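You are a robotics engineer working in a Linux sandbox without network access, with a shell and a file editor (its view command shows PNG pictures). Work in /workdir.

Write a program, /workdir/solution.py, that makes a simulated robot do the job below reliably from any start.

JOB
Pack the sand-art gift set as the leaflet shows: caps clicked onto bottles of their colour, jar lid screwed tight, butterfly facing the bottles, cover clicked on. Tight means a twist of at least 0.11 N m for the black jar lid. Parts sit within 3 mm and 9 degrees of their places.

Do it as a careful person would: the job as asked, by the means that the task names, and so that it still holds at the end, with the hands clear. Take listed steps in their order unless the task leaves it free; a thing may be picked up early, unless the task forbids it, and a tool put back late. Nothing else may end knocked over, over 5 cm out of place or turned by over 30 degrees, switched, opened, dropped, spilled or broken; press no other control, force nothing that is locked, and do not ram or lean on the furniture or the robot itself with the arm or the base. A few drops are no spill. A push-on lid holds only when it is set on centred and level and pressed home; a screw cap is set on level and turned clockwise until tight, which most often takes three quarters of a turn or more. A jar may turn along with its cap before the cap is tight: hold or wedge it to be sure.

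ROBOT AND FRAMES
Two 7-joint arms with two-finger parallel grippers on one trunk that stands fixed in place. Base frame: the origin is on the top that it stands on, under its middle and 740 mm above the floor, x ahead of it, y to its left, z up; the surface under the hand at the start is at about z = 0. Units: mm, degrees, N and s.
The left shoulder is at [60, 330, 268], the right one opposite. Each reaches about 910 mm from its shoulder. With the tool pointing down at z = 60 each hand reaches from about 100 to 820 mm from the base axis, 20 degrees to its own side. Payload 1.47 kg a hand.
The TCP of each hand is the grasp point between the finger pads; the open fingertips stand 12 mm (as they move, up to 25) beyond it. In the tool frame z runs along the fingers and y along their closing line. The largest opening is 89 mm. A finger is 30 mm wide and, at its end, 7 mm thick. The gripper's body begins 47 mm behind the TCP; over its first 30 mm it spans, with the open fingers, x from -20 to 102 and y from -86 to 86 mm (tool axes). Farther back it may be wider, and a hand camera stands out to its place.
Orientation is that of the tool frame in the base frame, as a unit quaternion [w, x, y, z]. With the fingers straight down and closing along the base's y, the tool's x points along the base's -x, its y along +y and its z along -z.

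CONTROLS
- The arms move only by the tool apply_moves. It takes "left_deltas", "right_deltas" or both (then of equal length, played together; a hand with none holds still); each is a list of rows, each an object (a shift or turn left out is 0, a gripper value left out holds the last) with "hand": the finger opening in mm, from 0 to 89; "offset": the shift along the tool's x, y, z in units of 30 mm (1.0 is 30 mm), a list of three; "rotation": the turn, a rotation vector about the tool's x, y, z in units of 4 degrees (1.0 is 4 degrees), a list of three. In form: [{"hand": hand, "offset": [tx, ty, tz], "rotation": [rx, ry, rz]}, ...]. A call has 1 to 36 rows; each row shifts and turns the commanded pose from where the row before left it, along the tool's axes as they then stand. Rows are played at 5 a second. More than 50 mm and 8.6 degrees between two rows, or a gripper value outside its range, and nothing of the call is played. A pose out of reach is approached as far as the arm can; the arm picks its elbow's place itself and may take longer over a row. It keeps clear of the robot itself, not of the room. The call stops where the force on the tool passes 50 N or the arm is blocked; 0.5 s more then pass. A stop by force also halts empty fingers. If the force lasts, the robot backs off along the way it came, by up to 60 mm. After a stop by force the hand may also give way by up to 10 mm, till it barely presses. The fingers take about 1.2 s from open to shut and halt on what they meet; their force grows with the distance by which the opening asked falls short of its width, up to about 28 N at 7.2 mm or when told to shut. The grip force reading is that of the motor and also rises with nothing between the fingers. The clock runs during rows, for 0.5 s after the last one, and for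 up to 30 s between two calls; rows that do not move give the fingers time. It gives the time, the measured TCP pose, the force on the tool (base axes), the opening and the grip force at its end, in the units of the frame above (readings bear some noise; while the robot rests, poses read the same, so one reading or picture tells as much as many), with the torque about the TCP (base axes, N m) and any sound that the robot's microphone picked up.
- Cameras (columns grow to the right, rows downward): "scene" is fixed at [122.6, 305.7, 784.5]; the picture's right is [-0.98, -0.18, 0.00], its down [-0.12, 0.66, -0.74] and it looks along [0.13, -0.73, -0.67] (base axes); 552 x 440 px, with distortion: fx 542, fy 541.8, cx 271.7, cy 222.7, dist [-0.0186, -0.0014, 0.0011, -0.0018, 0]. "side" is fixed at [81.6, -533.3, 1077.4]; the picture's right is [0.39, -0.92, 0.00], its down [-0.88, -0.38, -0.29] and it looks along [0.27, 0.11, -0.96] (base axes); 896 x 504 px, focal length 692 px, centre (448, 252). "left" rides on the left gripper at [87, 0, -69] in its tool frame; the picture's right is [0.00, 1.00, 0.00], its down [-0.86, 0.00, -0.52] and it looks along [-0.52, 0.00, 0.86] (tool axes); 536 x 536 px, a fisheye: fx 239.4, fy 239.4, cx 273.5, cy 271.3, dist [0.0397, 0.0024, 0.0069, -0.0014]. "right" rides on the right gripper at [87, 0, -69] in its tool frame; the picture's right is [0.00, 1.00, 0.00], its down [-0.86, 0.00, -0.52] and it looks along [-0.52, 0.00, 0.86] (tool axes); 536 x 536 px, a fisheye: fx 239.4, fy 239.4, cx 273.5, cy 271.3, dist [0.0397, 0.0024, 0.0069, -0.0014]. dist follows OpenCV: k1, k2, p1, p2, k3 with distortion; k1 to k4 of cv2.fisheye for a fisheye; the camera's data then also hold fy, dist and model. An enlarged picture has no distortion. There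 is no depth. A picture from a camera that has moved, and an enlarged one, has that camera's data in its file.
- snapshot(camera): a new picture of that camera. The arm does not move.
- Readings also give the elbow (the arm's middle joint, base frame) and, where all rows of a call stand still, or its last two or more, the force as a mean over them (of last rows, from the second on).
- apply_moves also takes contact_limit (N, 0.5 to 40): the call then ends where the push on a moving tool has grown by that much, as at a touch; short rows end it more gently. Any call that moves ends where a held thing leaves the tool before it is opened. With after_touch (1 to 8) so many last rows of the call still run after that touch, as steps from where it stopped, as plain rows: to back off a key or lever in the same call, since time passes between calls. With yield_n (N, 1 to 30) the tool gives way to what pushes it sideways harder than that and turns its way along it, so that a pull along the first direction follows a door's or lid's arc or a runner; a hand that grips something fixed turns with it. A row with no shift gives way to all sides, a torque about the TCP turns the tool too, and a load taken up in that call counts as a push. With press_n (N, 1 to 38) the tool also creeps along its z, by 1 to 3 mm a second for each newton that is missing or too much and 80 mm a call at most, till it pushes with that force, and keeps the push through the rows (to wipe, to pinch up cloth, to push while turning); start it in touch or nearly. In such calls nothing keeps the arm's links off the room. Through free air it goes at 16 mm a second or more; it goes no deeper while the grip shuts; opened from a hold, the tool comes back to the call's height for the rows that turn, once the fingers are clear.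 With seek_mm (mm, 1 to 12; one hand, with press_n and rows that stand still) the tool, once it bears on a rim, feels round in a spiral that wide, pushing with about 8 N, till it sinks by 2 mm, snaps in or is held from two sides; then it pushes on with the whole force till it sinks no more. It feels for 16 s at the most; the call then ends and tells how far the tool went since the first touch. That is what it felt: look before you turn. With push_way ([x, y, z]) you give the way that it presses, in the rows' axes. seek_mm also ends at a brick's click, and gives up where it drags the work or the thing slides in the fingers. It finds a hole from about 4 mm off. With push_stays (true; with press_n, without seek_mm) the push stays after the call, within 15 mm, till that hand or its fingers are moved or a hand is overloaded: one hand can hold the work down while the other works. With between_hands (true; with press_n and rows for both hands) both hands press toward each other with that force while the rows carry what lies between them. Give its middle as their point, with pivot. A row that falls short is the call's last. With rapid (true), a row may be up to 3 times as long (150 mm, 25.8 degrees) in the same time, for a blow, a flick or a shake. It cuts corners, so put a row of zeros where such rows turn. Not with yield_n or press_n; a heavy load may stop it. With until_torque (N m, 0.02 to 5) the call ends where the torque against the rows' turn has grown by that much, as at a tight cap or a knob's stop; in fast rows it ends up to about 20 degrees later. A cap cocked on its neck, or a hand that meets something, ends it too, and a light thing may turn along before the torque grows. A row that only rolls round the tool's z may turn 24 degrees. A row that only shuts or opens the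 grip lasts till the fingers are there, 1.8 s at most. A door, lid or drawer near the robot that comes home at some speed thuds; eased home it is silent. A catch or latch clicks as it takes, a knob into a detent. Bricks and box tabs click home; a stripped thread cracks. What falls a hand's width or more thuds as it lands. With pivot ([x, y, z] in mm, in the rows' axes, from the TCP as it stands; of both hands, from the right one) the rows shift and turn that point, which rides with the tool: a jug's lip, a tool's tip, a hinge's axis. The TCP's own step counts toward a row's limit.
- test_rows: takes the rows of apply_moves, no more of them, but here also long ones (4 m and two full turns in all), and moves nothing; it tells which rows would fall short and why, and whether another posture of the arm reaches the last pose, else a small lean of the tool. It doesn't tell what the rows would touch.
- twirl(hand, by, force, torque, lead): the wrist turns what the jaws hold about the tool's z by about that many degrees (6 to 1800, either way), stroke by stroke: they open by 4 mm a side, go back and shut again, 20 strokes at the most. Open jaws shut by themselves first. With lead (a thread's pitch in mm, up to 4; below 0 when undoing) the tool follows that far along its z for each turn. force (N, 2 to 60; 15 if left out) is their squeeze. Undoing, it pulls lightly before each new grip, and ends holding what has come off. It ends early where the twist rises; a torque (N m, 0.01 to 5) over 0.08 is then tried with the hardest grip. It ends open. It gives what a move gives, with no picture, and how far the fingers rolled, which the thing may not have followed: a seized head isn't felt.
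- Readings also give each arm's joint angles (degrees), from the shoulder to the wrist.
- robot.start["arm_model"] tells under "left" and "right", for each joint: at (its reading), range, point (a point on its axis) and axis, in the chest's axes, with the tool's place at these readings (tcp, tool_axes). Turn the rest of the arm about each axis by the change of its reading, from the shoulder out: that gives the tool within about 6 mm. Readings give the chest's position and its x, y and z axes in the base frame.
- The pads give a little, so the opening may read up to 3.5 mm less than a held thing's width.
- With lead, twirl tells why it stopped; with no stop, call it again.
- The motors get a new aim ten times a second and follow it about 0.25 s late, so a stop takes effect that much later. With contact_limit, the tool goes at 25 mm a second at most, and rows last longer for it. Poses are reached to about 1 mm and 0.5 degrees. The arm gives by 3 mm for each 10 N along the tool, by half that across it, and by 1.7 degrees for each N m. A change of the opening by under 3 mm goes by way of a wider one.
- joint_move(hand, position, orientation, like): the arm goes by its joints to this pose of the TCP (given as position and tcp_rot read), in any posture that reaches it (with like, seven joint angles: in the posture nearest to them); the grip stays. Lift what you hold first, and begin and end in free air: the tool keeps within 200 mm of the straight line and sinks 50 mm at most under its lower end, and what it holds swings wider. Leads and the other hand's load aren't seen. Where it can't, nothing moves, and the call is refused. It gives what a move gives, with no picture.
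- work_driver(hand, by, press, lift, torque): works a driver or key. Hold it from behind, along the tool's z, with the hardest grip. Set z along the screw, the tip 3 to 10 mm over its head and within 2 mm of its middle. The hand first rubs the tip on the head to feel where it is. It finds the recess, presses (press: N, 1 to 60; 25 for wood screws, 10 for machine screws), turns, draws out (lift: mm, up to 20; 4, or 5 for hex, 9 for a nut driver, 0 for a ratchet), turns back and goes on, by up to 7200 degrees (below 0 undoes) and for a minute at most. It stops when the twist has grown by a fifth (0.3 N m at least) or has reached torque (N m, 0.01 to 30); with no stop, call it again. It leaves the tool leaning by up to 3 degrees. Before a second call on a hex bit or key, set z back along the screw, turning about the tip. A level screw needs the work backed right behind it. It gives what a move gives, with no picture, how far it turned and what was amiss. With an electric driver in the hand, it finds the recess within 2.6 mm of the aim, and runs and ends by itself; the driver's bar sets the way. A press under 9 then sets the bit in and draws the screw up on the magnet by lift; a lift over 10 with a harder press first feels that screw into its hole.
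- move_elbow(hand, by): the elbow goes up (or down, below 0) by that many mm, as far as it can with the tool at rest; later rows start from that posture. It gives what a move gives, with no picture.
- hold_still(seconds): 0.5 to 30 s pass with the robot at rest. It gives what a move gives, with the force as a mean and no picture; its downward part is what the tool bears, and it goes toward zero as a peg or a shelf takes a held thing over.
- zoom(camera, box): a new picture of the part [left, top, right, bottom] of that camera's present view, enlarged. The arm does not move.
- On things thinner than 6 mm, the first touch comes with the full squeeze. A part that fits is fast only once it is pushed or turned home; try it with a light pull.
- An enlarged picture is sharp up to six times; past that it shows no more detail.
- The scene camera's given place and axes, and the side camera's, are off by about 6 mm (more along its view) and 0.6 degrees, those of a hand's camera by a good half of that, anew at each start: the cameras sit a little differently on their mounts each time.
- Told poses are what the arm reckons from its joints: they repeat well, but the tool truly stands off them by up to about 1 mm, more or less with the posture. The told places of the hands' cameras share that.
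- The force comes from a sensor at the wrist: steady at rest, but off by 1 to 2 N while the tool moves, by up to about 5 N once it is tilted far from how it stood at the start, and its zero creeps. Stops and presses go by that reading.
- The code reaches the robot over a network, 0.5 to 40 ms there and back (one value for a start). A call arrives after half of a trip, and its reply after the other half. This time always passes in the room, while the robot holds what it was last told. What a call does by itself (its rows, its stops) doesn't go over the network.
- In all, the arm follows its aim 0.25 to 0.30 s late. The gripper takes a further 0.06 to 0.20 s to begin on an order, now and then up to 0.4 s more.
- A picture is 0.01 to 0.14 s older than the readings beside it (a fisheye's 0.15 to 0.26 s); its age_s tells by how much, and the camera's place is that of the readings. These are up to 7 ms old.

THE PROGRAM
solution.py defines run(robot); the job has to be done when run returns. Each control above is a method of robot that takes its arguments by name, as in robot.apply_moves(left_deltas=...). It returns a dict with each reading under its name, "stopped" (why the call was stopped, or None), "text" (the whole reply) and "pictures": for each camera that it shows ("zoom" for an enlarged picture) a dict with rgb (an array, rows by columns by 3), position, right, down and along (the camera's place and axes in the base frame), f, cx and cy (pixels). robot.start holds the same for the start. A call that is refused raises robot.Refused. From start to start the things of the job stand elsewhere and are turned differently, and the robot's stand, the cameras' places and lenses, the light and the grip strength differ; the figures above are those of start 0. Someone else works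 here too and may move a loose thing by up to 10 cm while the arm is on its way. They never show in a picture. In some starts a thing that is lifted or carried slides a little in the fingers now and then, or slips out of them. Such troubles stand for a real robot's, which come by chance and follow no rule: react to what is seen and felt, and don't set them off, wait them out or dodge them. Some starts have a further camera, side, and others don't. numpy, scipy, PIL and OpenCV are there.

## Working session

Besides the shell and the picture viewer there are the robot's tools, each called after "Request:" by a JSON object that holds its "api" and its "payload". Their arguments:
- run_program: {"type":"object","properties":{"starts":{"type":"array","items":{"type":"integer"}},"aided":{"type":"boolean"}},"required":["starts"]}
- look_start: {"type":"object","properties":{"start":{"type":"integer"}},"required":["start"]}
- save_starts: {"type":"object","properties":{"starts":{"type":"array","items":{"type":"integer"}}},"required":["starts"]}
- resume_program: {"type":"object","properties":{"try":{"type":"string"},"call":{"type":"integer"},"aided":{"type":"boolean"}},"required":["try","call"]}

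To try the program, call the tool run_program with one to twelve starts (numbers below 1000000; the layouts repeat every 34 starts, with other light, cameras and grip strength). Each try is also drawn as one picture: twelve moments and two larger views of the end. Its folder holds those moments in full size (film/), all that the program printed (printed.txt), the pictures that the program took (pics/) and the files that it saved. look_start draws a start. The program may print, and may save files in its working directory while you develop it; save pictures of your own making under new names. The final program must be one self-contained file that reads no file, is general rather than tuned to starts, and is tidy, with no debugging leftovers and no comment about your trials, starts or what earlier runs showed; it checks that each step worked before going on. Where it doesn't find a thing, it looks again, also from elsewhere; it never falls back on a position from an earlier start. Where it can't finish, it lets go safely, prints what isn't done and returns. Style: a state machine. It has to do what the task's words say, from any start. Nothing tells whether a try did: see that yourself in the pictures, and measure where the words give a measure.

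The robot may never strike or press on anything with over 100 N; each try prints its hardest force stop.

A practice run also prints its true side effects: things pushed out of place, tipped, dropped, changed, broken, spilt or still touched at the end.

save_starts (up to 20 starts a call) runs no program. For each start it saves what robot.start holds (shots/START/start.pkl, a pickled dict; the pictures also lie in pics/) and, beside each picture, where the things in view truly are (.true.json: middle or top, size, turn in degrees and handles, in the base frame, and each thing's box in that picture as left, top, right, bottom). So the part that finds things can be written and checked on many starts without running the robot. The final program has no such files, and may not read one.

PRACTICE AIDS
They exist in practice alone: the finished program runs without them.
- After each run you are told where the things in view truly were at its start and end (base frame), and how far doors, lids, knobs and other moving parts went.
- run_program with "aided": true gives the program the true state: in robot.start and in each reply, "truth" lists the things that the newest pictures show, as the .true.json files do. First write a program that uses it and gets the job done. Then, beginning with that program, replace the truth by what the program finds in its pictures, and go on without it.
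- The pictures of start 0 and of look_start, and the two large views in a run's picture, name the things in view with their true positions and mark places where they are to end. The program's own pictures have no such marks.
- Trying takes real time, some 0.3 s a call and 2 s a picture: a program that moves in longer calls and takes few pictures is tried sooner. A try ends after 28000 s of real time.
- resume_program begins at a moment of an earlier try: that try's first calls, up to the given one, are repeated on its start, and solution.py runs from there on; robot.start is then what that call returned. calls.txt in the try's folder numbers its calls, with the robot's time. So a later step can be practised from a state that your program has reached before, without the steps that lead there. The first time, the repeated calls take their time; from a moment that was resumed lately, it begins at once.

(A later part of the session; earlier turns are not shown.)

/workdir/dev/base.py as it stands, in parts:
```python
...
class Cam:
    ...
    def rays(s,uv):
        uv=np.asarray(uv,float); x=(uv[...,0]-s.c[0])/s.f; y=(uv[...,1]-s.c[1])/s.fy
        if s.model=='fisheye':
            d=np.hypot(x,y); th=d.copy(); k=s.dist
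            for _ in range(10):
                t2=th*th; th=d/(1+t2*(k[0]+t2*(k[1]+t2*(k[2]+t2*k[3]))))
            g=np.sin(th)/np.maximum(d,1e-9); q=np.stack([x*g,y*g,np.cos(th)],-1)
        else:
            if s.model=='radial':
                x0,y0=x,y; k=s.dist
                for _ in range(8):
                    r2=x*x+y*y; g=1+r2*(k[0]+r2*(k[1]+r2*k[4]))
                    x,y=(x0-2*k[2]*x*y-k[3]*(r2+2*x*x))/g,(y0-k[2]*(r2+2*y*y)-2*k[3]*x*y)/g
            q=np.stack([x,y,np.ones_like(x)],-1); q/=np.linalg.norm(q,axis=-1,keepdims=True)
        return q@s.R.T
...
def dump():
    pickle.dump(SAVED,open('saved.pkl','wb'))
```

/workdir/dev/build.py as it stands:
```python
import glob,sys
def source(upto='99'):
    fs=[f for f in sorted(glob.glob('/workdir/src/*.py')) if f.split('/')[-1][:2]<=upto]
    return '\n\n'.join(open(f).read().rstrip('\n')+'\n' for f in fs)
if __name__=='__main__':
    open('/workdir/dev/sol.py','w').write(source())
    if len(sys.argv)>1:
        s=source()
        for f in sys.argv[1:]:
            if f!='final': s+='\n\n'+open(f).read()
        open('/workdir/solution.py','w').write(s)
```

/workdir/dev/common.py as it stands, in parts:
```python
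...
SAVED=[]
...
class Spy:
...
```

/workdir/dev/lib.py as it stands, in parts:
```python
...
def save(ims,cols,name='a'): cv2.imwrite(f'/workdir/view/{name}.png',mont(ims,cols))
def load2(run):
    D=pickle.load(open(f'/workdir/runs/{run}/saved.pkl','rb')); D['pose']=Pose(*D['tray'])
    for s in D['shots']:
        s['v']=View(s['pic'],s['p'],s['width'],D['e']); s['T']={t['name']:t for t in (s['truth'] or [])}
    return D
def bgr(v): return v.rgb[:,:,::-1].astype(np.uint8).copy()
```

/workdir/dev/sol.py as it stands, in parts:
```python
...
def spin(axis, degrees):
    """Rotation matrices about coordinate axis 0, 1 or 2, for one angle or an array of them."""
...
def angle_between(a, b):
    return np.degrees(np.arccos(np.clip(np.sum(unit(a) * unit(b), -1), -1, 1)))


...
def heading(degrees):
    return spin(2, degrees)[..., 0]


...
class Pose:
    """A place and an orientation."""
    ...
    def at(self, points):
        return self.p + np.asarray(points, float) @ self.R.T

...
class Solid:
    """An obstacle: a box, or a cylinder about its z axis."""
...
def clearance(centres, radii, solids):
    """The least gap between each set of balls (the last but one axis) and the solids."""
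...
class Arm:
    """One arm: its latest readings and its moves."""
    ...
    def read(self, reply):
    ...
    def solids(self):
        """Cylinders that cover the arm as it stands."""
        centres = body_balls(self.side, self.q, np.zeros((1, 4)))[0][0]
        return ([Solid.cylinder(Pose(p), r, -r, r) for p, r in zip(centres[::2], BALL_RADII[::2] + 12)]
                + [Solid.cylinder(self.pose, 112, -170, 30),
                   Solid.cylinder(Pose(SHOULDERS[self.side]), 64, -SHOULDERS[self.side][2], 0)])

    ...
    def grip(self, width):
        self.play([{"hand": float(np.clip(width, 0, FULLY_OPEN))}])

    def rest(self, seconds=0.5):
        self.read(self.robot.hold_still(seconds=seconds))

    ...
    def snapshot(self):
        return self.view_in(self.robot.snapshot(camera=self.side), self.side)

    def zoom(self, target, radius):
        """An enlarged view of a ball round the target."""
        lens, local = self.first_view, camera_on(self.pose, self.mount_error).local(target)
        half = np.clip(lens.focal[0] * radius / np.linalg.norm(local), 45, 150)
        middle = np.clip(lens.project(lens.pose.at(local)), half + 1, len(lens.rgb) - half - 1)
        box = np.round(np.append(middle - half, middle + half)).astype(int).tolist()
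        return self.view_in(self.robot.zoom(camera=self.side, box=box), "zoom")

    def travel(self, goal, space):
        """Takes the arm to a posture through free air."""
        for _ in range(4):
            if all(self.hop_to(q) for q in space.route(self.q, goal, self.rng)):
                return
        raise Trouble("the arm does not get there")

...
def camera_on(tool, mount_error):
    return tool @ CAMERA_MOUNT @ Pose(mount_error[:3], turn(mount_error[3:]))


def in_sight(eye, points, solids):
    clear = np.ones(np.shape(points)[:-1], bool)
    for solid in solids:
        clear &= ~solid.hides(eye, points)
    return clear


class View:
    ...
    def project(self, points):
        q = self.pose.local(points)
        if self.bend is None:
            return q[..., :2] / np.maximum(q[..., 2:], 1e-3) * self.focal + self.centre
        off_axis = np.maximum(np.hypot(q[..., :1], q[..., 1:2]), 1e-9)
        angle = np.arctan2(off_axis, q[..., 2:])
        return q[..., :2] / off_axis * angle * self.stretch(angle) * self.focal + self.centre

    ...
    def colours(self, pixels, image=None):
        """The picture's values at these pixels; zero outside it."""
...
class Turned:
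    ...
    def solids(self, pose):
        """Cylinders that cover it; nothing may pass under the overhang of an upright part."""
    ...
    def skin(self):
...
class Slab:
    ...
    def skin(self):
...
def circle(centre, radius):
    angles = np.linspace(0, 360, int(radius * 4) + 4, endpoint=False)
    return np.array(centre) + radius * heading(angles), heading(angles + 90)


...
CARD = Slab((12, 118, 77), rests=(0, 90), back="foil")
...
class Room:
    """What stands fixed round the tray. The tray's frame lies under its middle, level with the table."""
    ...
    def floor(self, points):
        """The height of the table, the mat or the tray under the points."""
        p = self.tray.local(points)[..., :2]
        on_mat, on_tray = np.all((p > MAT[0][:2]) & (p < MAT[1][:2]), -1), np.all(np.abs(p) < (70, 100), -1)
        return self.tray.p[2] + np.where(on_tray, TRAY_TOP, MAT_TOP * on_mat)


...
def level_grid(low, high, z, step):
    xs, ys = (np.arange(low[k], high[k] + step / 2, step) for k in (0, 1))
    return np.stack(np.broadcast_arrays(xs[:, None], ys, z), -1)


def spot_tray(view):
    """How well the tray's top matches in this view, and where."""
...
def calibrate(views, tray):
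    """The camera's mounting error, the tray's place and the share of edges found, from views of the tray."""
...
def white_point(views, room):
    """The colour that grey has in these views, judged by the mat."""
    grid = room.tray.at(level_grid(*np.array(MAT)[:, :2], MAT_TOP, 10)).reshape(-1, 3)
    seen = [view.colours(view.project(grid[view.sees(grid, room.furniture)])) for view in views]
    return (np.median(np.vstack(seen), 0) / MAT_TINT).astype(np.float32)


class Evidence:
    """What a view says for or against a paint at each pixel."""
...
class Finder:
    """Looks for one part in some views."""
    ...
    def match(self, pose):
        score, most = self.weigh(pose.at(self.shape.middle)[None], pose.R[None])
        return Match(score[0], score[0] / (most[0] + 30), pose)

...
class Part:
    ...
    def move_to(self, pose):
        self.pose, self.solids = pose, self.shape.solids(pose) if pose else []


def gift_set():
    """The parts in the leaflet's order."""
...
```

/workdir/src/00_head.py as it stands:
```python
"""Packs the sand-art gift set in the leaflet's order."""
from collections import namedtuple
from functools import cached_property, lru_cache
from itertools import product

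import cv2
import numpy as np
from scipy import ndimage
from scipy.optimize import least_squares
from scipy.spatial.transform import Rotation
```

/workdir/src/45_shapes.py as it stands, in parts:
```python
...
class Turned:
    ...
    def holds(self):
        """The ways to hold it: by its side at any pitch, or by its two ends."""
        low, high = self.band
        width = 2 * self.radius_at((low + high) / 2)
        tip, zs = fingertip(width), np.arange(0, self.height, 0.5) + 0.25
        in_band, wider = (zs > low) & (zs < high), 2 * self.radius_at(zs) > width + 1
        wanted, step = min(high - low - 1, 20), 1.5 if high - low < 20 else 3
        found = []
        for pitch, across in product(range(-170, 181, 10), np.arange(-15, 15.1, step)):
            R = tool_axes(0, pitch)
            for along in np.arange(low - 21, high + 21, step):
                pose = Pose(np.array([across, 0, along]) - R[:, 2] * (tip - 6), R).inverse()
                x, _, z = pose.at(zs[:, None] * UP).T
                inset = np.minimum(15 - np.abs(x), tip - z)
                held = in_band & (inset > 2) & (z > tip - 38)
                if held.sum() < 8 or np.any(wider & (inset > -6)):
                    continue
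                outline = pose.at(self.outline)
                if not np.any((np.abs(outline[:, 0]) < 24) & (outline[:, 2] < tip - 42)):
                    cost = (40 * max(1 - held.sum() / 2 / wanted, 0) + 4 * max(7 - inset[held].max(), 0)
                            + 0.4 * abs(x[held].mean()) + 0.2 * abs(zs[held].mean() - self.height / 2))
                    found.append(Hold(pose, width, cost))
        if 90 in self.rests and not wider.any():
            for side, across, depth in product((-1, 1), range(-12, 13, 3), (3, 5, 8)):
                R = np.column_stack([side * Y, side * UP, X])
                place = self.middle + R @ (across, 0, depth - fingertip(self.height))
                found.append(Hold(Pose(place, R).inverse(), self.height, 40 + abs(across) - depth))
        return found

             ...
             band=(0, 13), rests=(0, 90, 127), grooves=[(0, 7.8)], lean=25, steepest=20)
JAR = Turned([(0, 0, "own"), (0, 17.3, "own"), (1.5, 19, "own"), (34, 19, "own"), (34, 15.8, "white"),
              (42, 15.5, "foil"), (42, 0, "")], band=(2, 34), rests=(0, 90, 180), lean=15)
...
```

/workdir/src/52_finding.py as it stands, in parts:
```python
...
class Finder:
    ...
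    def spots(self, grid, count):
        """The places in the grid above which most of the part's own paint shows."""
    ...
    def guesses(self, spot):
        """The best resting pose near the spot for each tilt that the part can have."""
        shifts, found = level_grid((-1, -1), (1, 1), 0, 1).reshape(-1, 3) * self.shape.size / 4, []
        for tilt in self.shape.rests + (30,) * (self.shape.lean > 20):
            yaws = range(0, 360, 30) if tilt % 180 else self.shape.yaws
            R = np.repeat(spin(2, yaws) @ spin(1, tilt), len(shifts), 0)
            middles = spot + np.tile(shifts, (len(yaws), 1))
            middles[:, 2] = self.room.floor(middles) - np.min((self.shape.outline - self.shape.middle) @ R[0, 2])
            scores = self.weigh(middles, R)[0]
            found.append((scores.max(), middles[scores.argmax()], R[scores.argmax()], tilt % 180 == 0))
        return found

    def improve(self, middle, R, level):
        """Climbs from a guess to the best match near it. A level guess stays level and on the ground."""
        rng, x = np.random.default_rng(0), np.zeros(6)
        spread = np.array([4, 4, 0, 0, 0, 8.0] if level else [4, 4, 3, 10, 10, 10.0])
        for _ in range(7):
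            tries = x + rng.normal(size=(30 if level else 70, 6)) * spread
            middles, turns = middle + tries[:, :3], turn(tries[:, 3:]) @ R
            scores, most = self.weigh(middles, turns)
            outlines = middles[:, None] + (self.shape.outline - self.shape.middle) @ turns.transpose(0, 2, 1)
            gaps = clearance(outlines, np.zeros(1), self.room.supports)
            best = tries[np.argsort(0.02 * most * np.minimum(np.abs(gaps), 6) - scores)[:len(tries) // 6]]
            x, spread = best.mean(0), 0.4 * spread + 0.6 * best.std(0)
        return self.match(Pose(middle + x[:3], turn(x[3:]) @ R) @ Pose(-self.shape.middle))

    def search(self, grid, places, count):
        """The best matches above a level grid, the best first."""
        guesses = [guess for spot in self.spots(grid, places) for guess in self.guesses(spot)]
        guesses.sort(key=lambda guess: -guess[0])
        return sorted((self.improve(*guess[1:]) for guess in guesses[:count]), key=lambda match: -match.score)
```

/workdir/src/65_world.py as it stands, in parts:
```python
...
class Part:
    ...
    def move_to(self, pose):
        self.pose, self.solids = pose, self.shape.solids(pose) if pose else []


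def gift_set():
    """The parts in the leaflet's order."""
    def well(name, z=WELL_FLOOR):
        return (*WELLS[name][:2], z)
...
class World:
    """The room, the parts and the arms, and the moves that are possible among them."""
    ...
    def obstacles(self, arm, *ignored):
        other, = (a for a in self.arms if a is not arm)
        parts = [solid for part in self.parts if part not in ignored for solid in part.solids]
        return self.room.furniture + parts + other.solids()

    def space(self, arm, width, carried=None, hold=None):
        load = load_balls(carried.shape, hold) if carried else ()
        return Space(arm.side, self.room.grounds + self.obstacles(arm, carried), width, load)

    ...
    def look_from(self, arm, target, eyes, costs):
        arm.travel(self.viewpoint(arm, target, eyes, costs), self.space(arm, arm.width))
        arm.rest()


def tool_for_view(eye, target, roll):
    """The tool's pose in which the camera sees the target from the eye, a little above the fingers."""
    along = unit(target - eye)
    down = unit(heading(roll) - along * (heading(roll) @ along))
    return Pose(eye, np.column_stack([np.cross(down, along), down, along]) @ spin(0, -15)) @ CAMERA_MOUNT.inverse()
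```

View /workdir/start0/pics/000_scene.png

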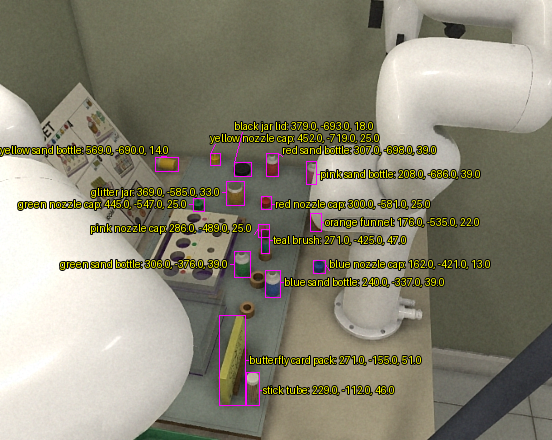

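```bash
cd /workdir && python3 dev/build.py && cd dev && time python3 d1.py
```

```text
8_start0 7.4: yellow bottle [-114.  -16.    6.] 65 90 399 0.35; pink bottle [ 94. 198. -11.] 52 0 557 0.26; yellow cap [-88. 144.  -2.] 108 0 -86 -0.11; jar [ 197. -105.  -14.] 92 0 1302 0.71; 
_start10 7.1: red bottle [-16.   1.   1.] 98 90 796 0.66; yellow bottle [-261.  142.    2.] 50 0 390 0.18; yellow cap [-1. -1. -0.] 0 0 11 0.18; card [ -1. -16.  -0.] 0 0 1957 0.64; 
_start11 7.0: red bottle [ 87. 108. -15.] 65 0 451 0.41; yellow bottle [-193.  309.  -32.] 66 0 534 0.43; green bottle [ 61. -72. -15.] 53 0 599 0.43; yellow cap [ 206. -305.    7.] 34 0 297 0.36; green cap [ 15. 368.  -8.] 54 0 17 0.34; blue cap [3. 3. 5.] 29 90 542 0.84; lid [-0. -2. -7.] 10 31 2068 0.87; 
_start12 6.8: green cap [ 6. -0.  5.] 28 90 615 0.68; jar [0. 0. 0.] 0 0 184 0.19; lid [-0.  1.  5.] 14 0 1965 0.95; tube [-0.  0.  0.] 0 0 166 0.20; card [ -0. -21.  -0.] 0 0 1573 0.53; 
_start13 6.9: card [ -0. -21.  -1.] 0 0 1579 0.50; 
_start14 6.9: green bottle [130. 339.  -1.] 89 0 347 0.20; green cap [-121. -338.  -13.] 83 0 110 0.22; tube [-1.  5.  0.] 0 0 52 0.11; 
_start17 6.9: 
_start27 6.7: lid [ 1. -1.  4.] 13 0 2707 0.94; card [ -1. -18.  -0.] 0 0 1764 0.59; 
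_start28 7.0: yellow bottle [153. -54.  25.] 0 90 536 0.48; green bottle [-54. 161. -16.] 66 0 797 0.38; blue bottle [-303.  254.  -22.] 67 0 376 0.35; yellow cap [ 3. -2.  4.] 12 90 735 0.84; green cap [  41. -150.   -4.] 124 0 226 0.27; blue cap [ 317. -237.   13.] 114 127 1 0.00; jar [-149.   57.  -14.] 90 0 2008 0.66; card [ -1. -24.  -0.] 0 0 1660 0.56; 
8_start3 7.2: yellow bottle [-272.   34.   -3.] 63 0 473 0.29; blue bottle [ 168. -146.  -16.] 58 0 628 0.32; pink bottle [-62.  63.  -4.] 70 0 707 0.62; yellow cap [282. -23. -14.] 95 0 30 0.06; blue cap [-157.  166.  -17.] 121 0 209 0.27; pink cap [ 43. -62. -14.] 104 0 28 0.05; lid [ 1. -2. -5.] 18 27 1933 0.73; 
8_start7 7.1: lid [  0.  -0. -10.] 180 33 1770 0.79; card [-1. 11. -0.] 0 0 1964 0.82; 
8_start9 6.9: lid [ 2. -1.  5.] 14 0 2628 0.94; tube [ 6. -1. -1.] 89 90 552 0.37; card [ -2. -18.  -0.] 0 0 1775 0.58; 
bottle [[222.21, 660.46, 1819.37], [0.18, 0.7, 0.93], [-125.11, 336.75, 599.07], [0.25, 1.14, 396.26]]
cap [[-85.96, 693.83, 1175.6], [-0.11, 0.87, 0.95], [-2.51, 0.0, 60.19], [0.39, 1.5, 396.02]]
jar [[184.4, 621.51, 2007.55], [0.19, 0.39, 0.85], [-232.1, 10.96, 713.68], [0.31, 0.94, 223.22]]
lid [[1256.52, 2003.94, 2869.21], [0.5, 0.94, 0.98], [0.0, 0.0, 976.34], [0.93, 3.7, 9.92]]
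funnel [[981.86, 2138.59, 2419.93], [0.58, 0.66, 0.85], [0.0, 0.0, 0.0], [0.23, 0.94, 1.9]]
tube [[52.0, 289.49, 551.66], [0.11, 0.39, 0.61], [-92.24, -13.07, 82.71], [0.44, 1.58, 6.61]]
brush [[214.23, 240.91, 295.06], [0.52, 0.63, 0.73], [-321.3, 0.0, 0.0], [0.38, 1.01, 2.15]]
card [[1573.1, 1960.48, 2981.38], [0.5, 0.73, 0.98], [-765.6, -84.11, 821.27], [0.34, 13.76, 23.76]]
cover [[950.48, 1617.34, 2423.59], [0.89, 0.94, 0.98], [-1404.58, -786.16, -347.29], [0.0, 0.0, 0.0]]
real	1m24.621s
user	1m24.422s
sys	0m1.249s
```

```bash
cd /workdir/dev && cat > v1.py <<'E'
from lib import *
D=load2(sys.argv[1]); save([bgr(s['v']) for s in D['shots'] if s['tag']=='survey'][:8],3)
E
python3 v1.py 018_start11; cat montage.py
```

```text
import sys, pickle, numpy as np, cv2
def mont(ims, cols):
    h=max(i.shape[0] for i in ims); w=max(i.shape[1] for i in ims)
    rows=(len(ims)+cols-1)//cols
    out=np.zeros((rows*h,cols*w,3),np.uint8)
    for k,i in enumerate(ims):
        r,c=divmod(k,cols); out[r*h:r*h+i.shape[0],c*w:c*w+i.shape[1]]=i
    return out
```

View /workdir/view/a.png

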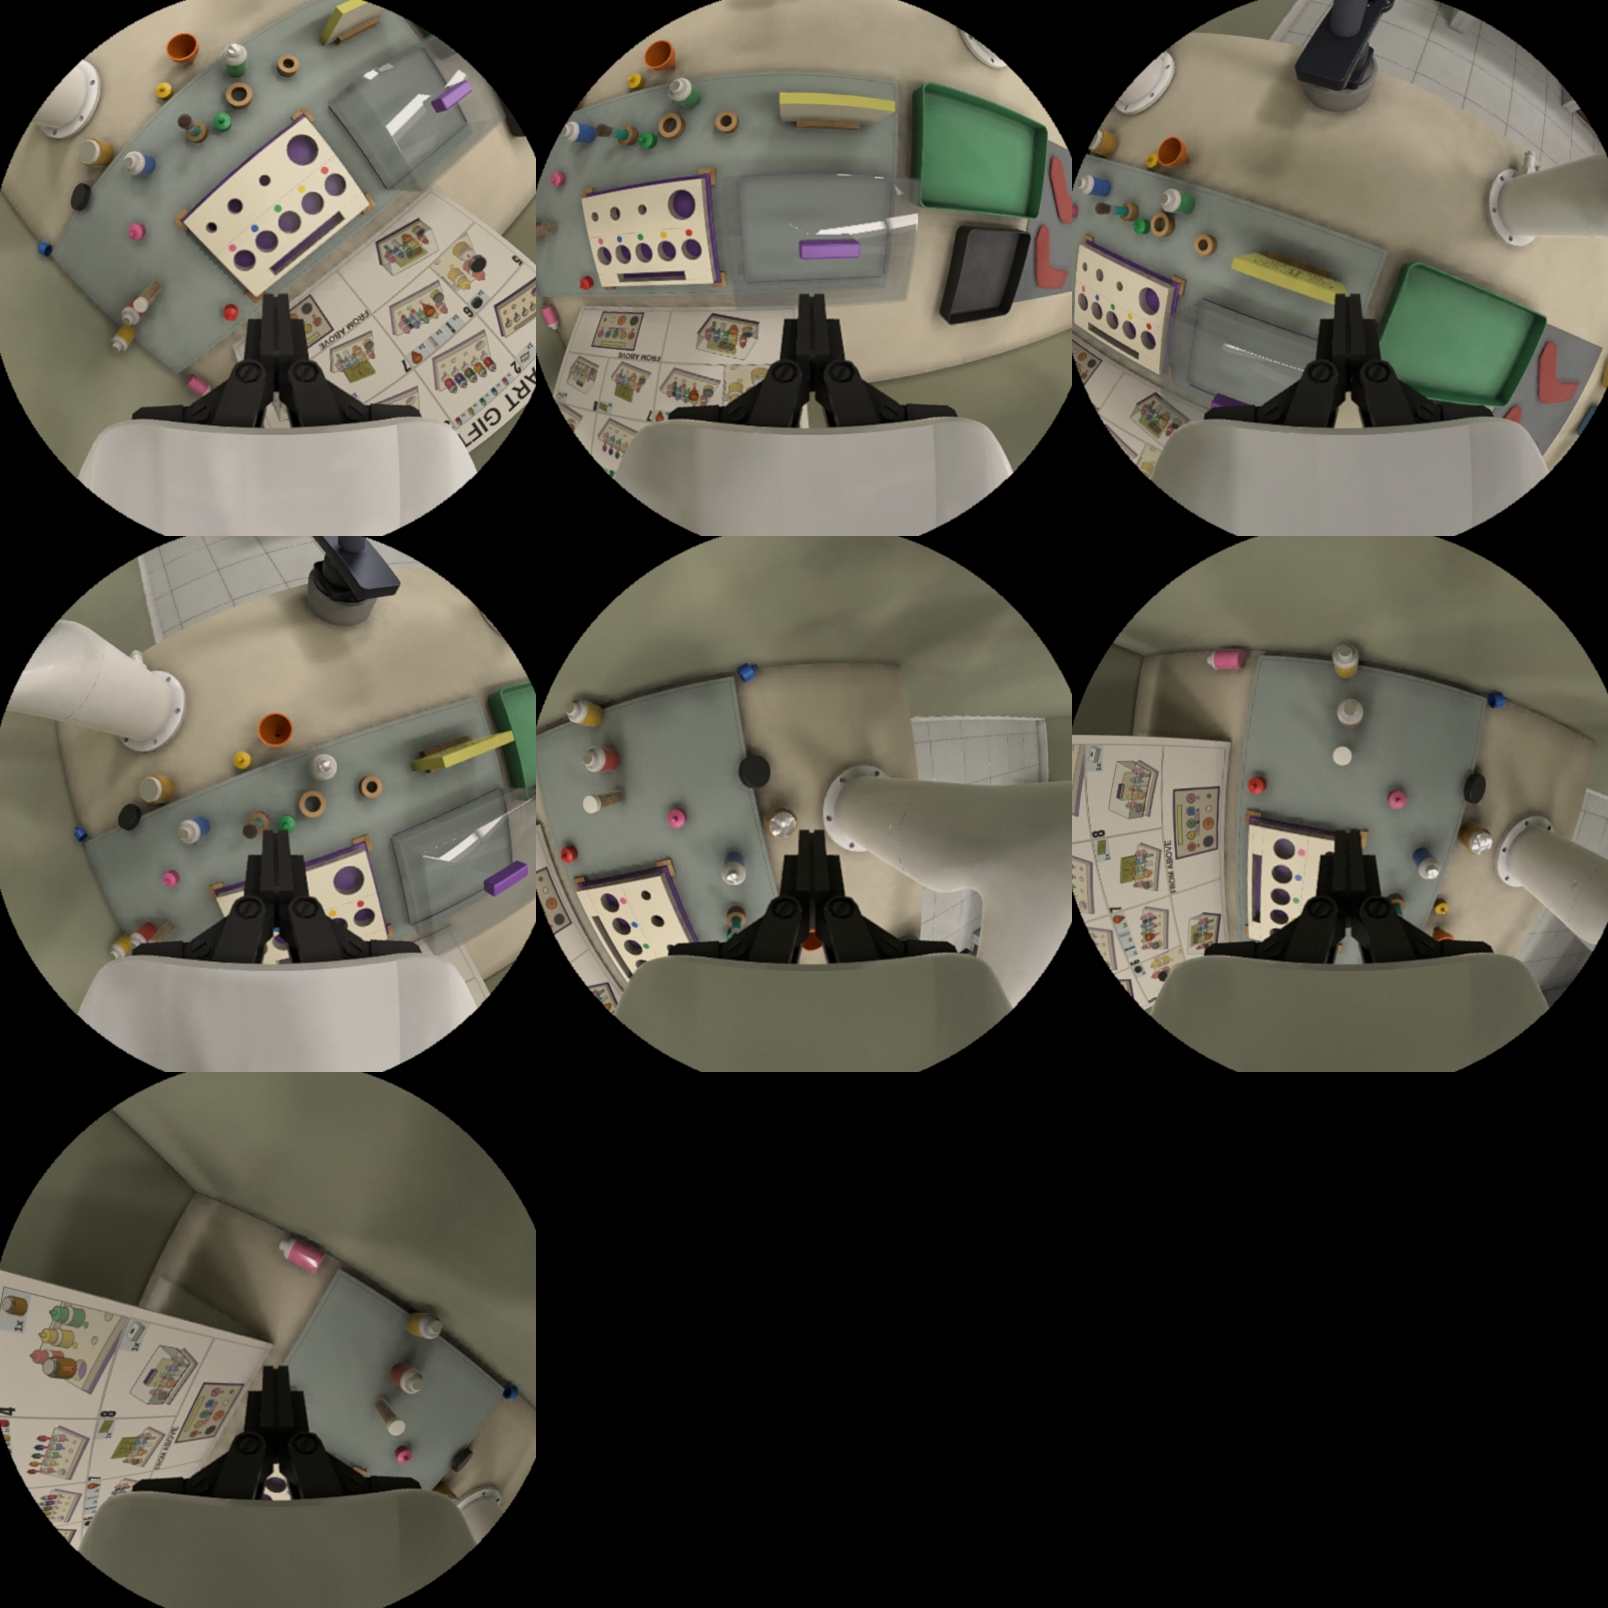

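```bash
cd /workdir/dev && cat > d3.py <<'E'
from lib import *
D=load2('018_start13'); tray=D['pose']; room=Room(tray); parts=gift_set(); views=[s['v'] for s in D['shots'] if s['tag']=='survey']
white=white_point(views,room); ev=[Evidence(v,white) for v in views]
p=parts[-2]; c=np.array(D['truth']['card']['centre'],float)
F=Finder(p,ev,room.painted,room); ims=[]; bot=[]
P=Pose([c[0],c[1],12.2])
for v,sh in F.sheets[:4]:
    u=v.project(c); U=np.stack(np.meshgrid(np.linspace(-100,100,400),np.linspace(-100,100,400)),-1)+u
    im=v.colours(U)[:,:,::-1].astype(np.uint8).copy(); m=v.colours(U,sh); b=np.dstack([m[...,F.own]*127+128]*3).astype(np.uint8)
    for q in v.project(P.at(CARD.outline)):
        for i in (im,b): cv2.circle(i,tuple(((q-u+100)*2).round().astype(int)),3,(0,0,255),-1)
    ims.append(im); bot.append(b)
save(ims+bot,4)
S=F.sheets
for s in S[:4]:
    F.sheets=[s]; print([round(F.match(P+dy*Y).score) for dy in range(-30,31,10)])
E
python3 d3.py
```

```text
[-212, -183, -64, 111, 65, 9, 0]
[410, 590, 767, 935, 765, 593, 469]
[535, 669, 843, 1019, 841, 665, 469]
[492, 517, 541, 630, 577, 511, 452]
```

View /workdir/view/a.png

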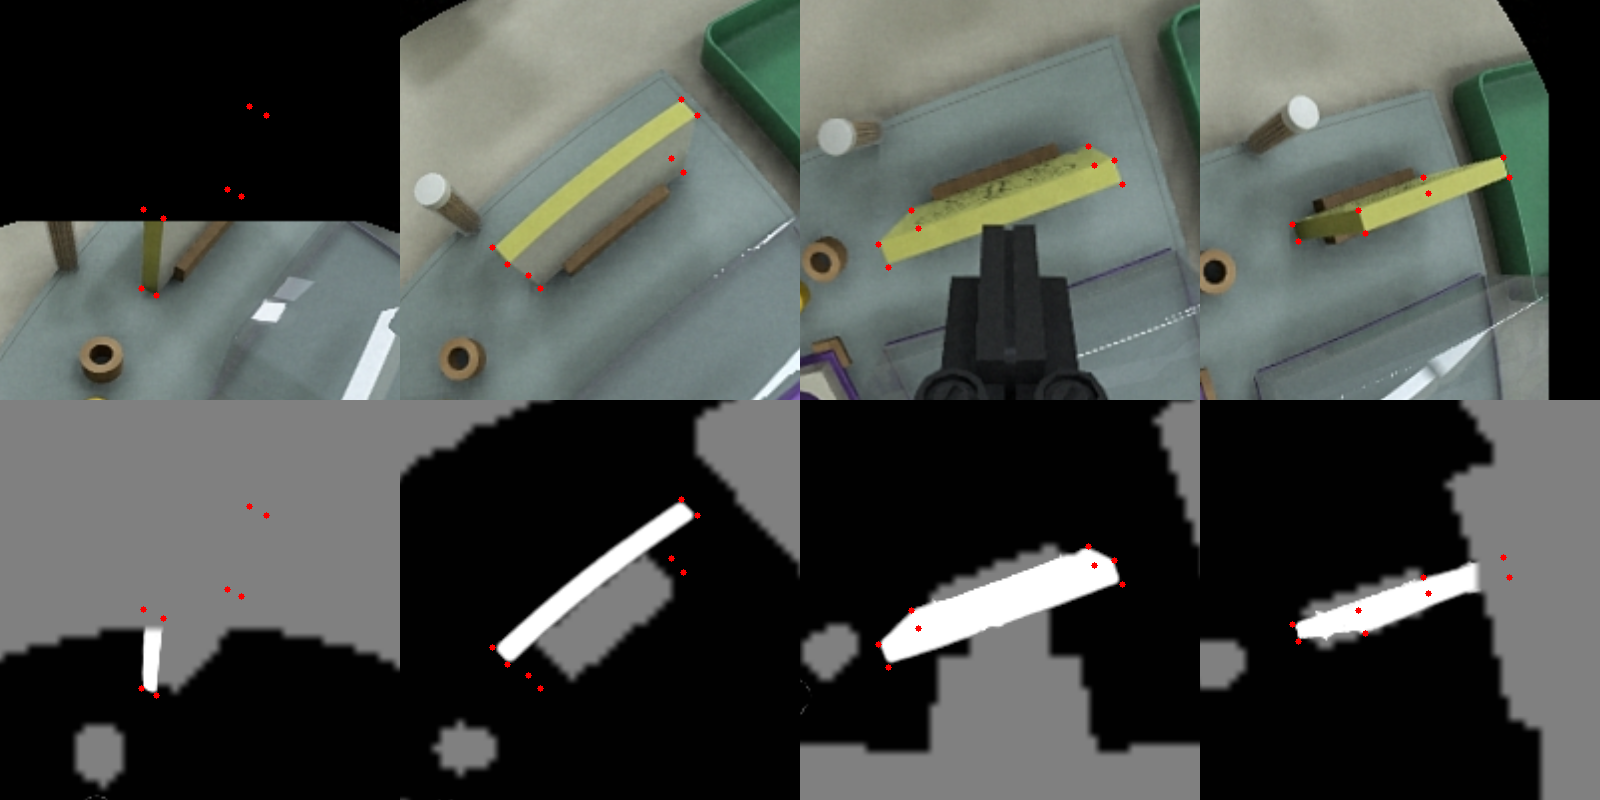

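```bash
cd /workdir && python3 -c "import scipy,cv2,numpy,sys;print(scipy.__version__,cv2.__version__,numpy.__version__,sys.version)" && python3 - <<'E'
import re
p='src/52_finding.py'; s=open(p).read()
s=s.replace("""        for _ in range(7):
            tries""","""        for _ in range(8):
            tries""")
s=s.replace("x, spread = best.mean(0), 0.4 * spread + 0.6 * best.std(0)","x, spread = best.mean(0), 0.3 * spread + 0.7 * np.sqrt(np.mean((best - x) ** 2, 0))")
s=s[:s.index("    def search(")]+'''    def search(self, grid, places, tilts):
        """Matches above a level grid: at so many places, with so many tilts each. The best comes first."""
        guesses = [guess for spot in self.spots(grid, places)
                   for guess in sorted(self.guesses(spot), key=lambda guess: -guess[0])[:tilts]]
        least = max([guess[0] for guess in guesses], default=0) / -4
        matches = [self.improve(*guess[1:]) for guess in guesses if guess[0] > least]
        return sorted((match for match in matches if match.score > 0), key=lambda match: -match.score)


def share_out(offers):
    """Of (part, match) offers, those that explain most while no part has two places and no place two parts."""
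    middles = np.array([match.pose.at(part.shape.middle) for part, match in offers])
    near = np.array([clearance(middles[:, None], np.zeros(1), part.shape.solids(match.pose)) < 5
                     for part, match in offers])
    rivals = np.triu(near | near.T | [[a is b for a, _ in offers] for b, _ in offers], 1)
    pairs = np.eye(len(offers))[np.argwhere(rivals)].sum(1)
    chosen = milp([-match.score * match.share ** 0.5 for _, match in offers], integrality=1, bounds=(0, 1),
                  constraints=(pairs, 0, 1)).x
    return dict(offer for offer, taken in zip(offers, chosen) if taken > 0.5)
'''
open(p,'w').write(s)
p='src/00_head.py'; s=open(p).read(); s=s.replace("least_squares","milp"); open(p,'w').write(s)
E
python3 dev/build.py; cd dev; cat > d1.py <<'E'
from lib import *
import glob,time
def known_for(p,parts,room): return room.painted+[(q.paint,s) for q in parts if q is not p and q.pose for s in q.solids[:1 if q.name=='cover' else 9]]
def detect(D):
    tray=D['pose']; room=Room(tray); parts=gift_set(); views=[s['v'] for s in D['shots'] if s['tag']=='survey']
    white=white_point(views,room); ev=[Evidence(v,white) for v in views]; grid=tray.at(level_grid((-400,-335),(280,400),0,5)); out={}
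    for group in (parts[-2:],parts[:-2]):
        offers=[(p,m) for p in group for m in Finder(p,ev,known_for(p,parts,room),room).search(grid,4,2)]
        for p,m in share_out(offers).items(): p.move_to(m.pose); out[p.name]=m
        for p in group:
            if p.pose: out[p.name+'2']=max([m.score for q,m in offers if q is p and min(np.linalg.norm(m.pose.at(p.shape.middle)-o.pose.at(o.shape.middle)) for o in parts if o.pose)>30],default=0)
    return room,parts,ev,out
if __name__=='__main__':
  S={}
  for run in sorted(glob.glob('/workdir/runs/018_*')):
    D=load2(run.split('/')[-1]); t0=time.time(); room,parts,ev,out=detect(D); print(run[-8:],round(time.time()-t0,1),end=': ')
    for p in parts:
        m=out.get(p.name); t=D['truth'].get(p.name)
        if not m: print(p.name,'NONE',end='; '); continue
        c=m.pose.at(p.shape.middle)
        S.setdefault(p.name.split()[-1],[]).append((m.score,m.share,out[p.name+'2'],np.linalg.norm(c-t['centre']) if t else 0))
        if m.share<.2 or t and(np.linalg.norm(c-t['centre'])>4 or abs(m.pose.tilt-t['tilt'])%180>25 and p.name!='lid'): print(p.name,t and (c-t['centre']).round(),round(m.pose.tilt),t and t['tilt'],f'{m.score:.0f} {m.share:.2f}',end='; ')
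    print()
  for k,v in S.items(): print(k,np.percentile(v,[0,50,100],axis=0).T.round(2).tolist())
E
python3 d1.py
```

```text
1.16.1 4.12.0 2.3.5 3.13.15 (main, Aug  5 2026, 12:25:43) [GCC 15.3.0]
8_start0 7.0: 
_start10 6.5: red bottle [-16.   1.   1.] 98 90 797 0.66; 
_start11 6.9: blue cap [3. 3. 5.] 24 90 550 0.84; lid [ -0.  -3. -10.] 180 31 2036 0.88; 
_start12 5.8: green cap [ 6. -0.  5.] 27 90 616 0.69; jar NONE; lid [-0.  2.  4.] 12 0 1966 0.96; tube [-0.  0.  0.] 0 0 167 0.20; 
_start13 6.4: 
_start14 6.6: tube [-1.  4.  0.] 0 0 52 0.11; 
_start17 6.4: 
_start27 6.3: jar NONE; 
_start28 6.9: yellow cap [ 3. -2.  4.] 11 90 734 0.84; funnel NONE; 
8_start3 7.3: lid [ 1. -2. -5.] 14 27 1927 0.73; 
8_start7 6.6: lid [  0.  -1. -10.] 180 33 1761 0.78; card [-1. 11. -0.] 0 0 1967 0.82; 
8_start9 6.4: lid [ 2. -1.  4.] 13 0 2627 0.94; tube [ 6. -2. -1.] 89 90 559 0.37; 
bottle [[205.36, 658.04, 2011.15], [0.42, 0.73, 0.93], [0.0, 0.0, 488.87], [0.24, 0.97, 16.04]]
cap [[333.66, 780.56, 1183.84], [0.64, 0.9, 0.95], [0.0, 0.0, 345.59], [0.21, 1.08, 7.72]]
jar [[428.05, 580.79, 1332.08], [0.33, 0.39, 0.85], [0.0, 0.0, 0.0], [0.29, 0.85, 1.55]]
lid [[1253.08, 2003.86, 2868.34], [0.5, 0.95, 0.98], [309.01, 489.13, 905.66], [0.88, 3.09, 10.56]]
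funnel [[987.45, 2092.07, 2423.13], [0.57, 0.67, 0.85], [0.0, 0.0, 0.0], [0.21, 0.93, 2.14]]
tube [[51.91, 289.21, 559.47], [0.11, 0.4, 0.61], [0.0, 0.0, 0.0], [0.52, 1.6, 6.71]]
brush [[218.05, 243.61, 308.09], [0.54, 0.63, 0.7], [0.0, 0.0, 0.0], [0.33, 0.8, 2.08]]
card [[1967.19, 2803.07, 2981.5], [0.82, 0.98, 0.99], [0.0, 0.0, 0.0], [0.37, 1.42, 11.15]]
cover [[949.48, 1614.29, 2435.99], [0.89, 0.94, 0.98], [0.0, 0.0, 0.0], [0.0, 0.0, 0.0]]
```

```bash
cd /workdir/dev && cat > d2.py <<'E'
from d1 import *
ims=[]
for a in sys.argv[1:]:
    run,name=a.split(':'); D=load2('018_start'+run); room,parts,ev,out=detect(D); p,=[p for p in parts if p.name==name]; t=D['truth'].get(name); c=np.array(t['centre'],float) if t else room.tray.at((5,247,100))
    F=Finder(p,ev,known_for(p,parts,room),room); top=[];bot=[]
    for v,sh in F.sheets:
        u=v.project(c); U=np.stack(np.meshgrid(np.linspace(-40,40,160),np.linspace(-40,40,160)),-1)+u
        top.append(v.colours(U)[:,:,::-1].astype(np.uint8).copy()); m=v.colours(U,sh); bot.append(np.dstack([m[...,F.own]*127+128]*3).astype(np.uint8))
    ims+=[np.vstack([a,b]) for a,b in zip(top,bot)]
    print(a,t['tilt'],c-room.tray.p,F.match(Pose([*c[:2],room.floor(c)]))[:2],[(round(m.score),round(m.share,2),round(m.pose.tilt),(m.pose.at(p.shape.middle)-c).round().tolist()) for m in F.search(room.tray.at(level_grid((-400,-335),(280,400),0,5)),4,2)])
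save(ims,7)
E
python3 d2.py 12:jar 27:jar 28:funnel 14:tube
```

```text
12:jar 0 [  46.78 -159.79   32.9 ] (np.float64(171.47566486985752), np.float64(0.1728418851976963)) []
27:jar 0 [-110.58 -220.83   33.07] (np.float64(588.7343301188716), np.float64(0.3436379146683782)) []
28:funnel 0 [-122.71  -79.09   33.93] (np.float64(2223.493755947985), np.float64(0.6211124697422935)) [(1524, np.float64(0.42), 38, [-2.0, -14.0, -1.0])]
14:tube 0 [-102.63  316.77   46.12] (np.float64(42.1347482380669), np.float64(0.08274191616861307)) [(52, np.float64(0.11), 0, [-1.0, 4.0, 0.0])]
```

View /workdir/view/a.png

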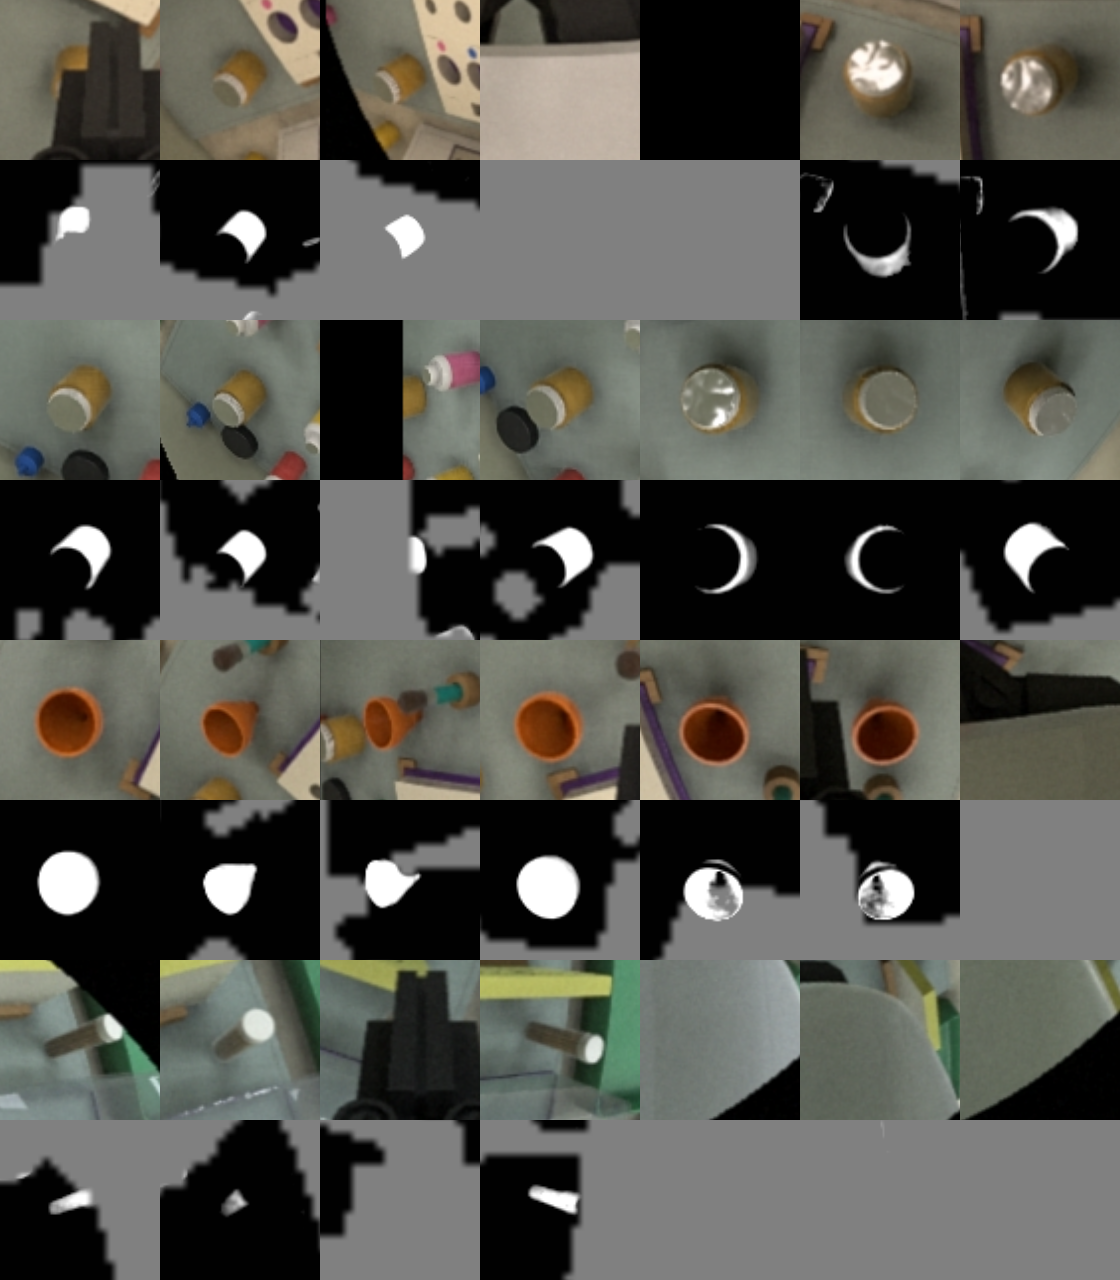

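```bash
cd /workdir && python3 - <<'E'
p='src/52_finding.py'; s=open(p).read()
old=s[s.index("        shifts, found = level_grid((-1, -1)"):s.index("            R = np.repeat(spin(2, yaws)")]
new='''        found = []
        for tilt in self.shape.rests + (30,) * (self.shape.lean > 20):
            yaws = range(0, 360, 30) if tilt % 180 else self.shape.yaws
            shifts = level_grid((-2, -2), (2, 2), 0, 1 if len(yaws) > 1 else 0.4).reshape(-1, 3)
            shifts *= min(self.shape.size / 4, 8)
'''
s=s.replace(old,new)
s=s.replace("""        least = max([guess[0] for guess in guesses], default=0) / -4
        matches = [self.improve(*guess[1:]) for guess in guesses if guess[0] > least]
""","""        least = -0.5 * abs(max([guess[0] for guess in guesses], default=0)) - 200
        matches = [self.improve(*guess[1:]) for guess in guesses if guess[0] > least]
""")
open(p,'w').write(s)
p='src/45_shapes.py'; s=open(p).read()
s=s.replace('(34, 15.8, "white")','(34, 15.8, "foil")')
open(p,'w').write(s)
E
python3 dev/build.py; cd dev; python3 d1.py
```

```text
8_start0 11.8: 
_start10 10.7: 
_start11 10.3: blue cap [3. 3. 5.] 24 90 550 0.84; lid [ -0.  -3. -10.] 180 31 2036 0.88; 
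_start12 9.0: green cap [ 6. -0.  5.] 27 90 616 0.69; lid [-0.  2.  4.] 12 0 1966 0.96; tube [-0.  0.  0.] 0 0 167 0.20; 
_start13 11.4: 
_start14 10.9: tube [-1.  4.  0.] 0 0 52 0.11; 
_start17 10.5: 
_start27 10.8: 
_start28 11.1: yellow cap [ 3. -2.  4.] 11 90 734 0.84; 
8_start3 10.2: lid [ 1. -3. -8.] 180 27 1866 0.73; 
8_start7 10.0: lid [  0.  -1. -10.] 180 33 1761 0.78; 
8_start9 10.7: lid [ 2. -1.  4.] 13 0 2627 0.94; tube [ 7. -1. -1.] 88 90 553 0.37; 
bottle [[205.45, 660.73, 2031.3], [0.43, 0.74, 0.93], [0.0, 0.0, 45.63], [0.31, 0.99, 3.29]]
cap [[333.66, 780.65, 1185.55], [0.64, 0.91, 0.95], [0.0, 0.0, 344.79], [0.21, 1.03, 7.72]]
jar [[201.58, 591.72, 1326.63], [0.21, 0.4, 0.88], [0.0, 0.0, 0.0], [0.32, 0.73, 1.41]]
lid [[1256.99, 2006.18, 2868.79], [0.5, 0.95, 0.98], [167.99, 489.25, 902.47], [0.78, 3.08, 10.56]]
funnel [[987.45, 2140.56, 2425.4], [0.57, 0.67, 0.85], [0.0, 0.0, 0.0], [0.27, 0.88, 2.14]]
tube [[51.96, 289.21, 553.44], [0.11, 0.4, 0.61], [0.0, 0.0, 0.0], [0.52, 1.6, 6.89]]
brush [[217.88, 243.61, 305.15], [0.54, 0.63, 0.7], [0.0, 0.0, 0.0], [0.4, 0.88, 2.06]]
card [[2191.99, 2792.71, 2969.54], [0.85, 0.98, 0.99], [0.0, 0.0, 0.0], [0.4, 1.32, 2.91]]
cover [[949.64, 1613.65, 2435.99], [0.89, 0.94, 0.98], [0.0, 0.0, 0.0], [0.0, 0.0, 0.0]]
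```

```bash
cd /workdir && python3 - <<'E'
p='src/65_world.py'; s=open(p).read()
s=s.replace('''        arm.rest()


def tool_for_view''','''        arm.rest()

    def close_views(self, arm, part, count):
        """Enlarged views of the part from sides that differ."""
        shape, middle = part.shape, part.middle
        bearings, slopes = np.array(list(product(range(0, 360, 30), (20, 32, 44)))).T
        eyes = middle + (150 + shape.size) * (spin(2, bearings) @ spin(1, slopes))[..., 2]
        points, solids = part.pose.at(shape.skin.points[::5]), self.obstacles(arm, part)
        costs = np.array([-200 * in_sight(eye, points, solids).mean() for eye in eyes]) - 1.5 * slopes
        views = []
        for _ in range(count):
            self.look_from(arm, middle, eyes, costs)
            views.append(arm.zoom(middle, shape.size + 24))
            costs += 3 * np.maximum(55 - angle_between(eyes - middle, views[-1].pose.p - middle), 0)
        return views


def tool_for_view''')
s=s.replace('''        self.pose, self.solids = pose, self.shape.solids(pose) if pose else []
''','''        self.pose, self.solids = pose, self.shape.solids(pose) if pose else []

    @property
    def middle(self):
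        return self.pose.at(self.shape.middle)
''')
open(p,'w').write(s)
E
cat > dev/e11.py <<'E'
import time
LOOKOUTS=[((-40,0,330),(0,0,0)),((-60,210,330),(-20,240,0)),((-190,280,310),(-240,290,0)),((-170,50,310),(-230,40,0)),((-200,-200,310),(-290,-220,0)),((-40,-210,310),(-30,-220,0)),((110,-255,300),(170,-270,0))]
def known_for(p,parts,room): return room.painted+[(q.paint,s) for q in parts if q is not p and q.pose for s in q.solids[:1 if q.name=='cover' else 9]]
def run(robot):
    robot=Spy(robot); t0=time.process_time()
    L,R=Arm(robot,'left'),Arm(robot,'right')
    m,tray=max((spot_tray(a.first_view) for a in(L,R)),key=lambda x:x[0])
    W=World(Room(tray),gift_set(),[L,R]); W.room.furniture.append(Solid(tray,(-330,-340,0),(200,400,120)))
    L.travel(np.array([-45,-10,0,110,0,80,-135.]),W.space(L,89)); R.grip(0)
    tv=[]; robot.tag='tray'; views=[]
    for az in(250,180,110):
        W.look_from(R,tray.at((0,0,34)),[tray.at([0,0,z]+heading(az)*80) for z in(230,250,270)],[0,10,20]); tv.append(R.zoom(tray.at((0,0,34)),115))
    for k,(eye,tg) in enumerate(LOOKOUTS):
        sh=np.array([(dx,dy,0) for dx in(0,40) for dy in(0,40)])
        W.look_from(R,tray.at(tg),tray.at(eye+sh),np.linalg.norm(sh,axis=1)); robot.tag='survey'; views.append(R.snapshot())
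        if k in(0,1,3,5): robot.tag='tray'; tv.append(R.zoom(tray.at((0,0,34)),110))
    e,tray,share=calibrate(tv,spot_tray(tv[1])[1]); R.mount_error=e
    for v in views: v.pose=camera_on(v.tool,e)
    room=W.room=Room(tray); parts=W.parts
    white=white_point(views,room); ev=[Evidence(v,white) for v in views]; grid=tray.at(level_grid((-400,-335),(280,400),0,5))
    for group in (parts[-2:],parts[:-2]):
        for p,m in share_out([(p,m) for p in group for m in Finder(p,ev,known_for(p,parts,room),room).search(grid,4,2)]).items(): p.move_to(m.pose)
    poses={p.name:(p.pose.p,p.pose.R) for p in parts if p.pose}; T0=dict(robot.truth); t1=time.process_time()
    k=int(abs(e[0])*1000)
    try:
        for i,p in enumerate(parts):
            t=T0.get(p.name)
            if not p.pose: print(p.name,'not found'); continue
            if t and t['tilt']>2 or p.name in('lid','tube') or (i+k)%3==0:
                robot.tag=p.name
                try: W.close_views(R,p,2)
                except Trouble as x: print(p.name,x)
    finally:
        print('cpu',round(t1-t0),round(time.process_time()-t1))
        pickle.dump(dict(shots=SAVED,e=e,tray=(tray.p,tray.R),truth=T0,poses=poses,white=white),open('saved.pkl','wb'))
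E
python3 dev/build.py dev/common.py dev/e11.py
```

```text
(no output)
```

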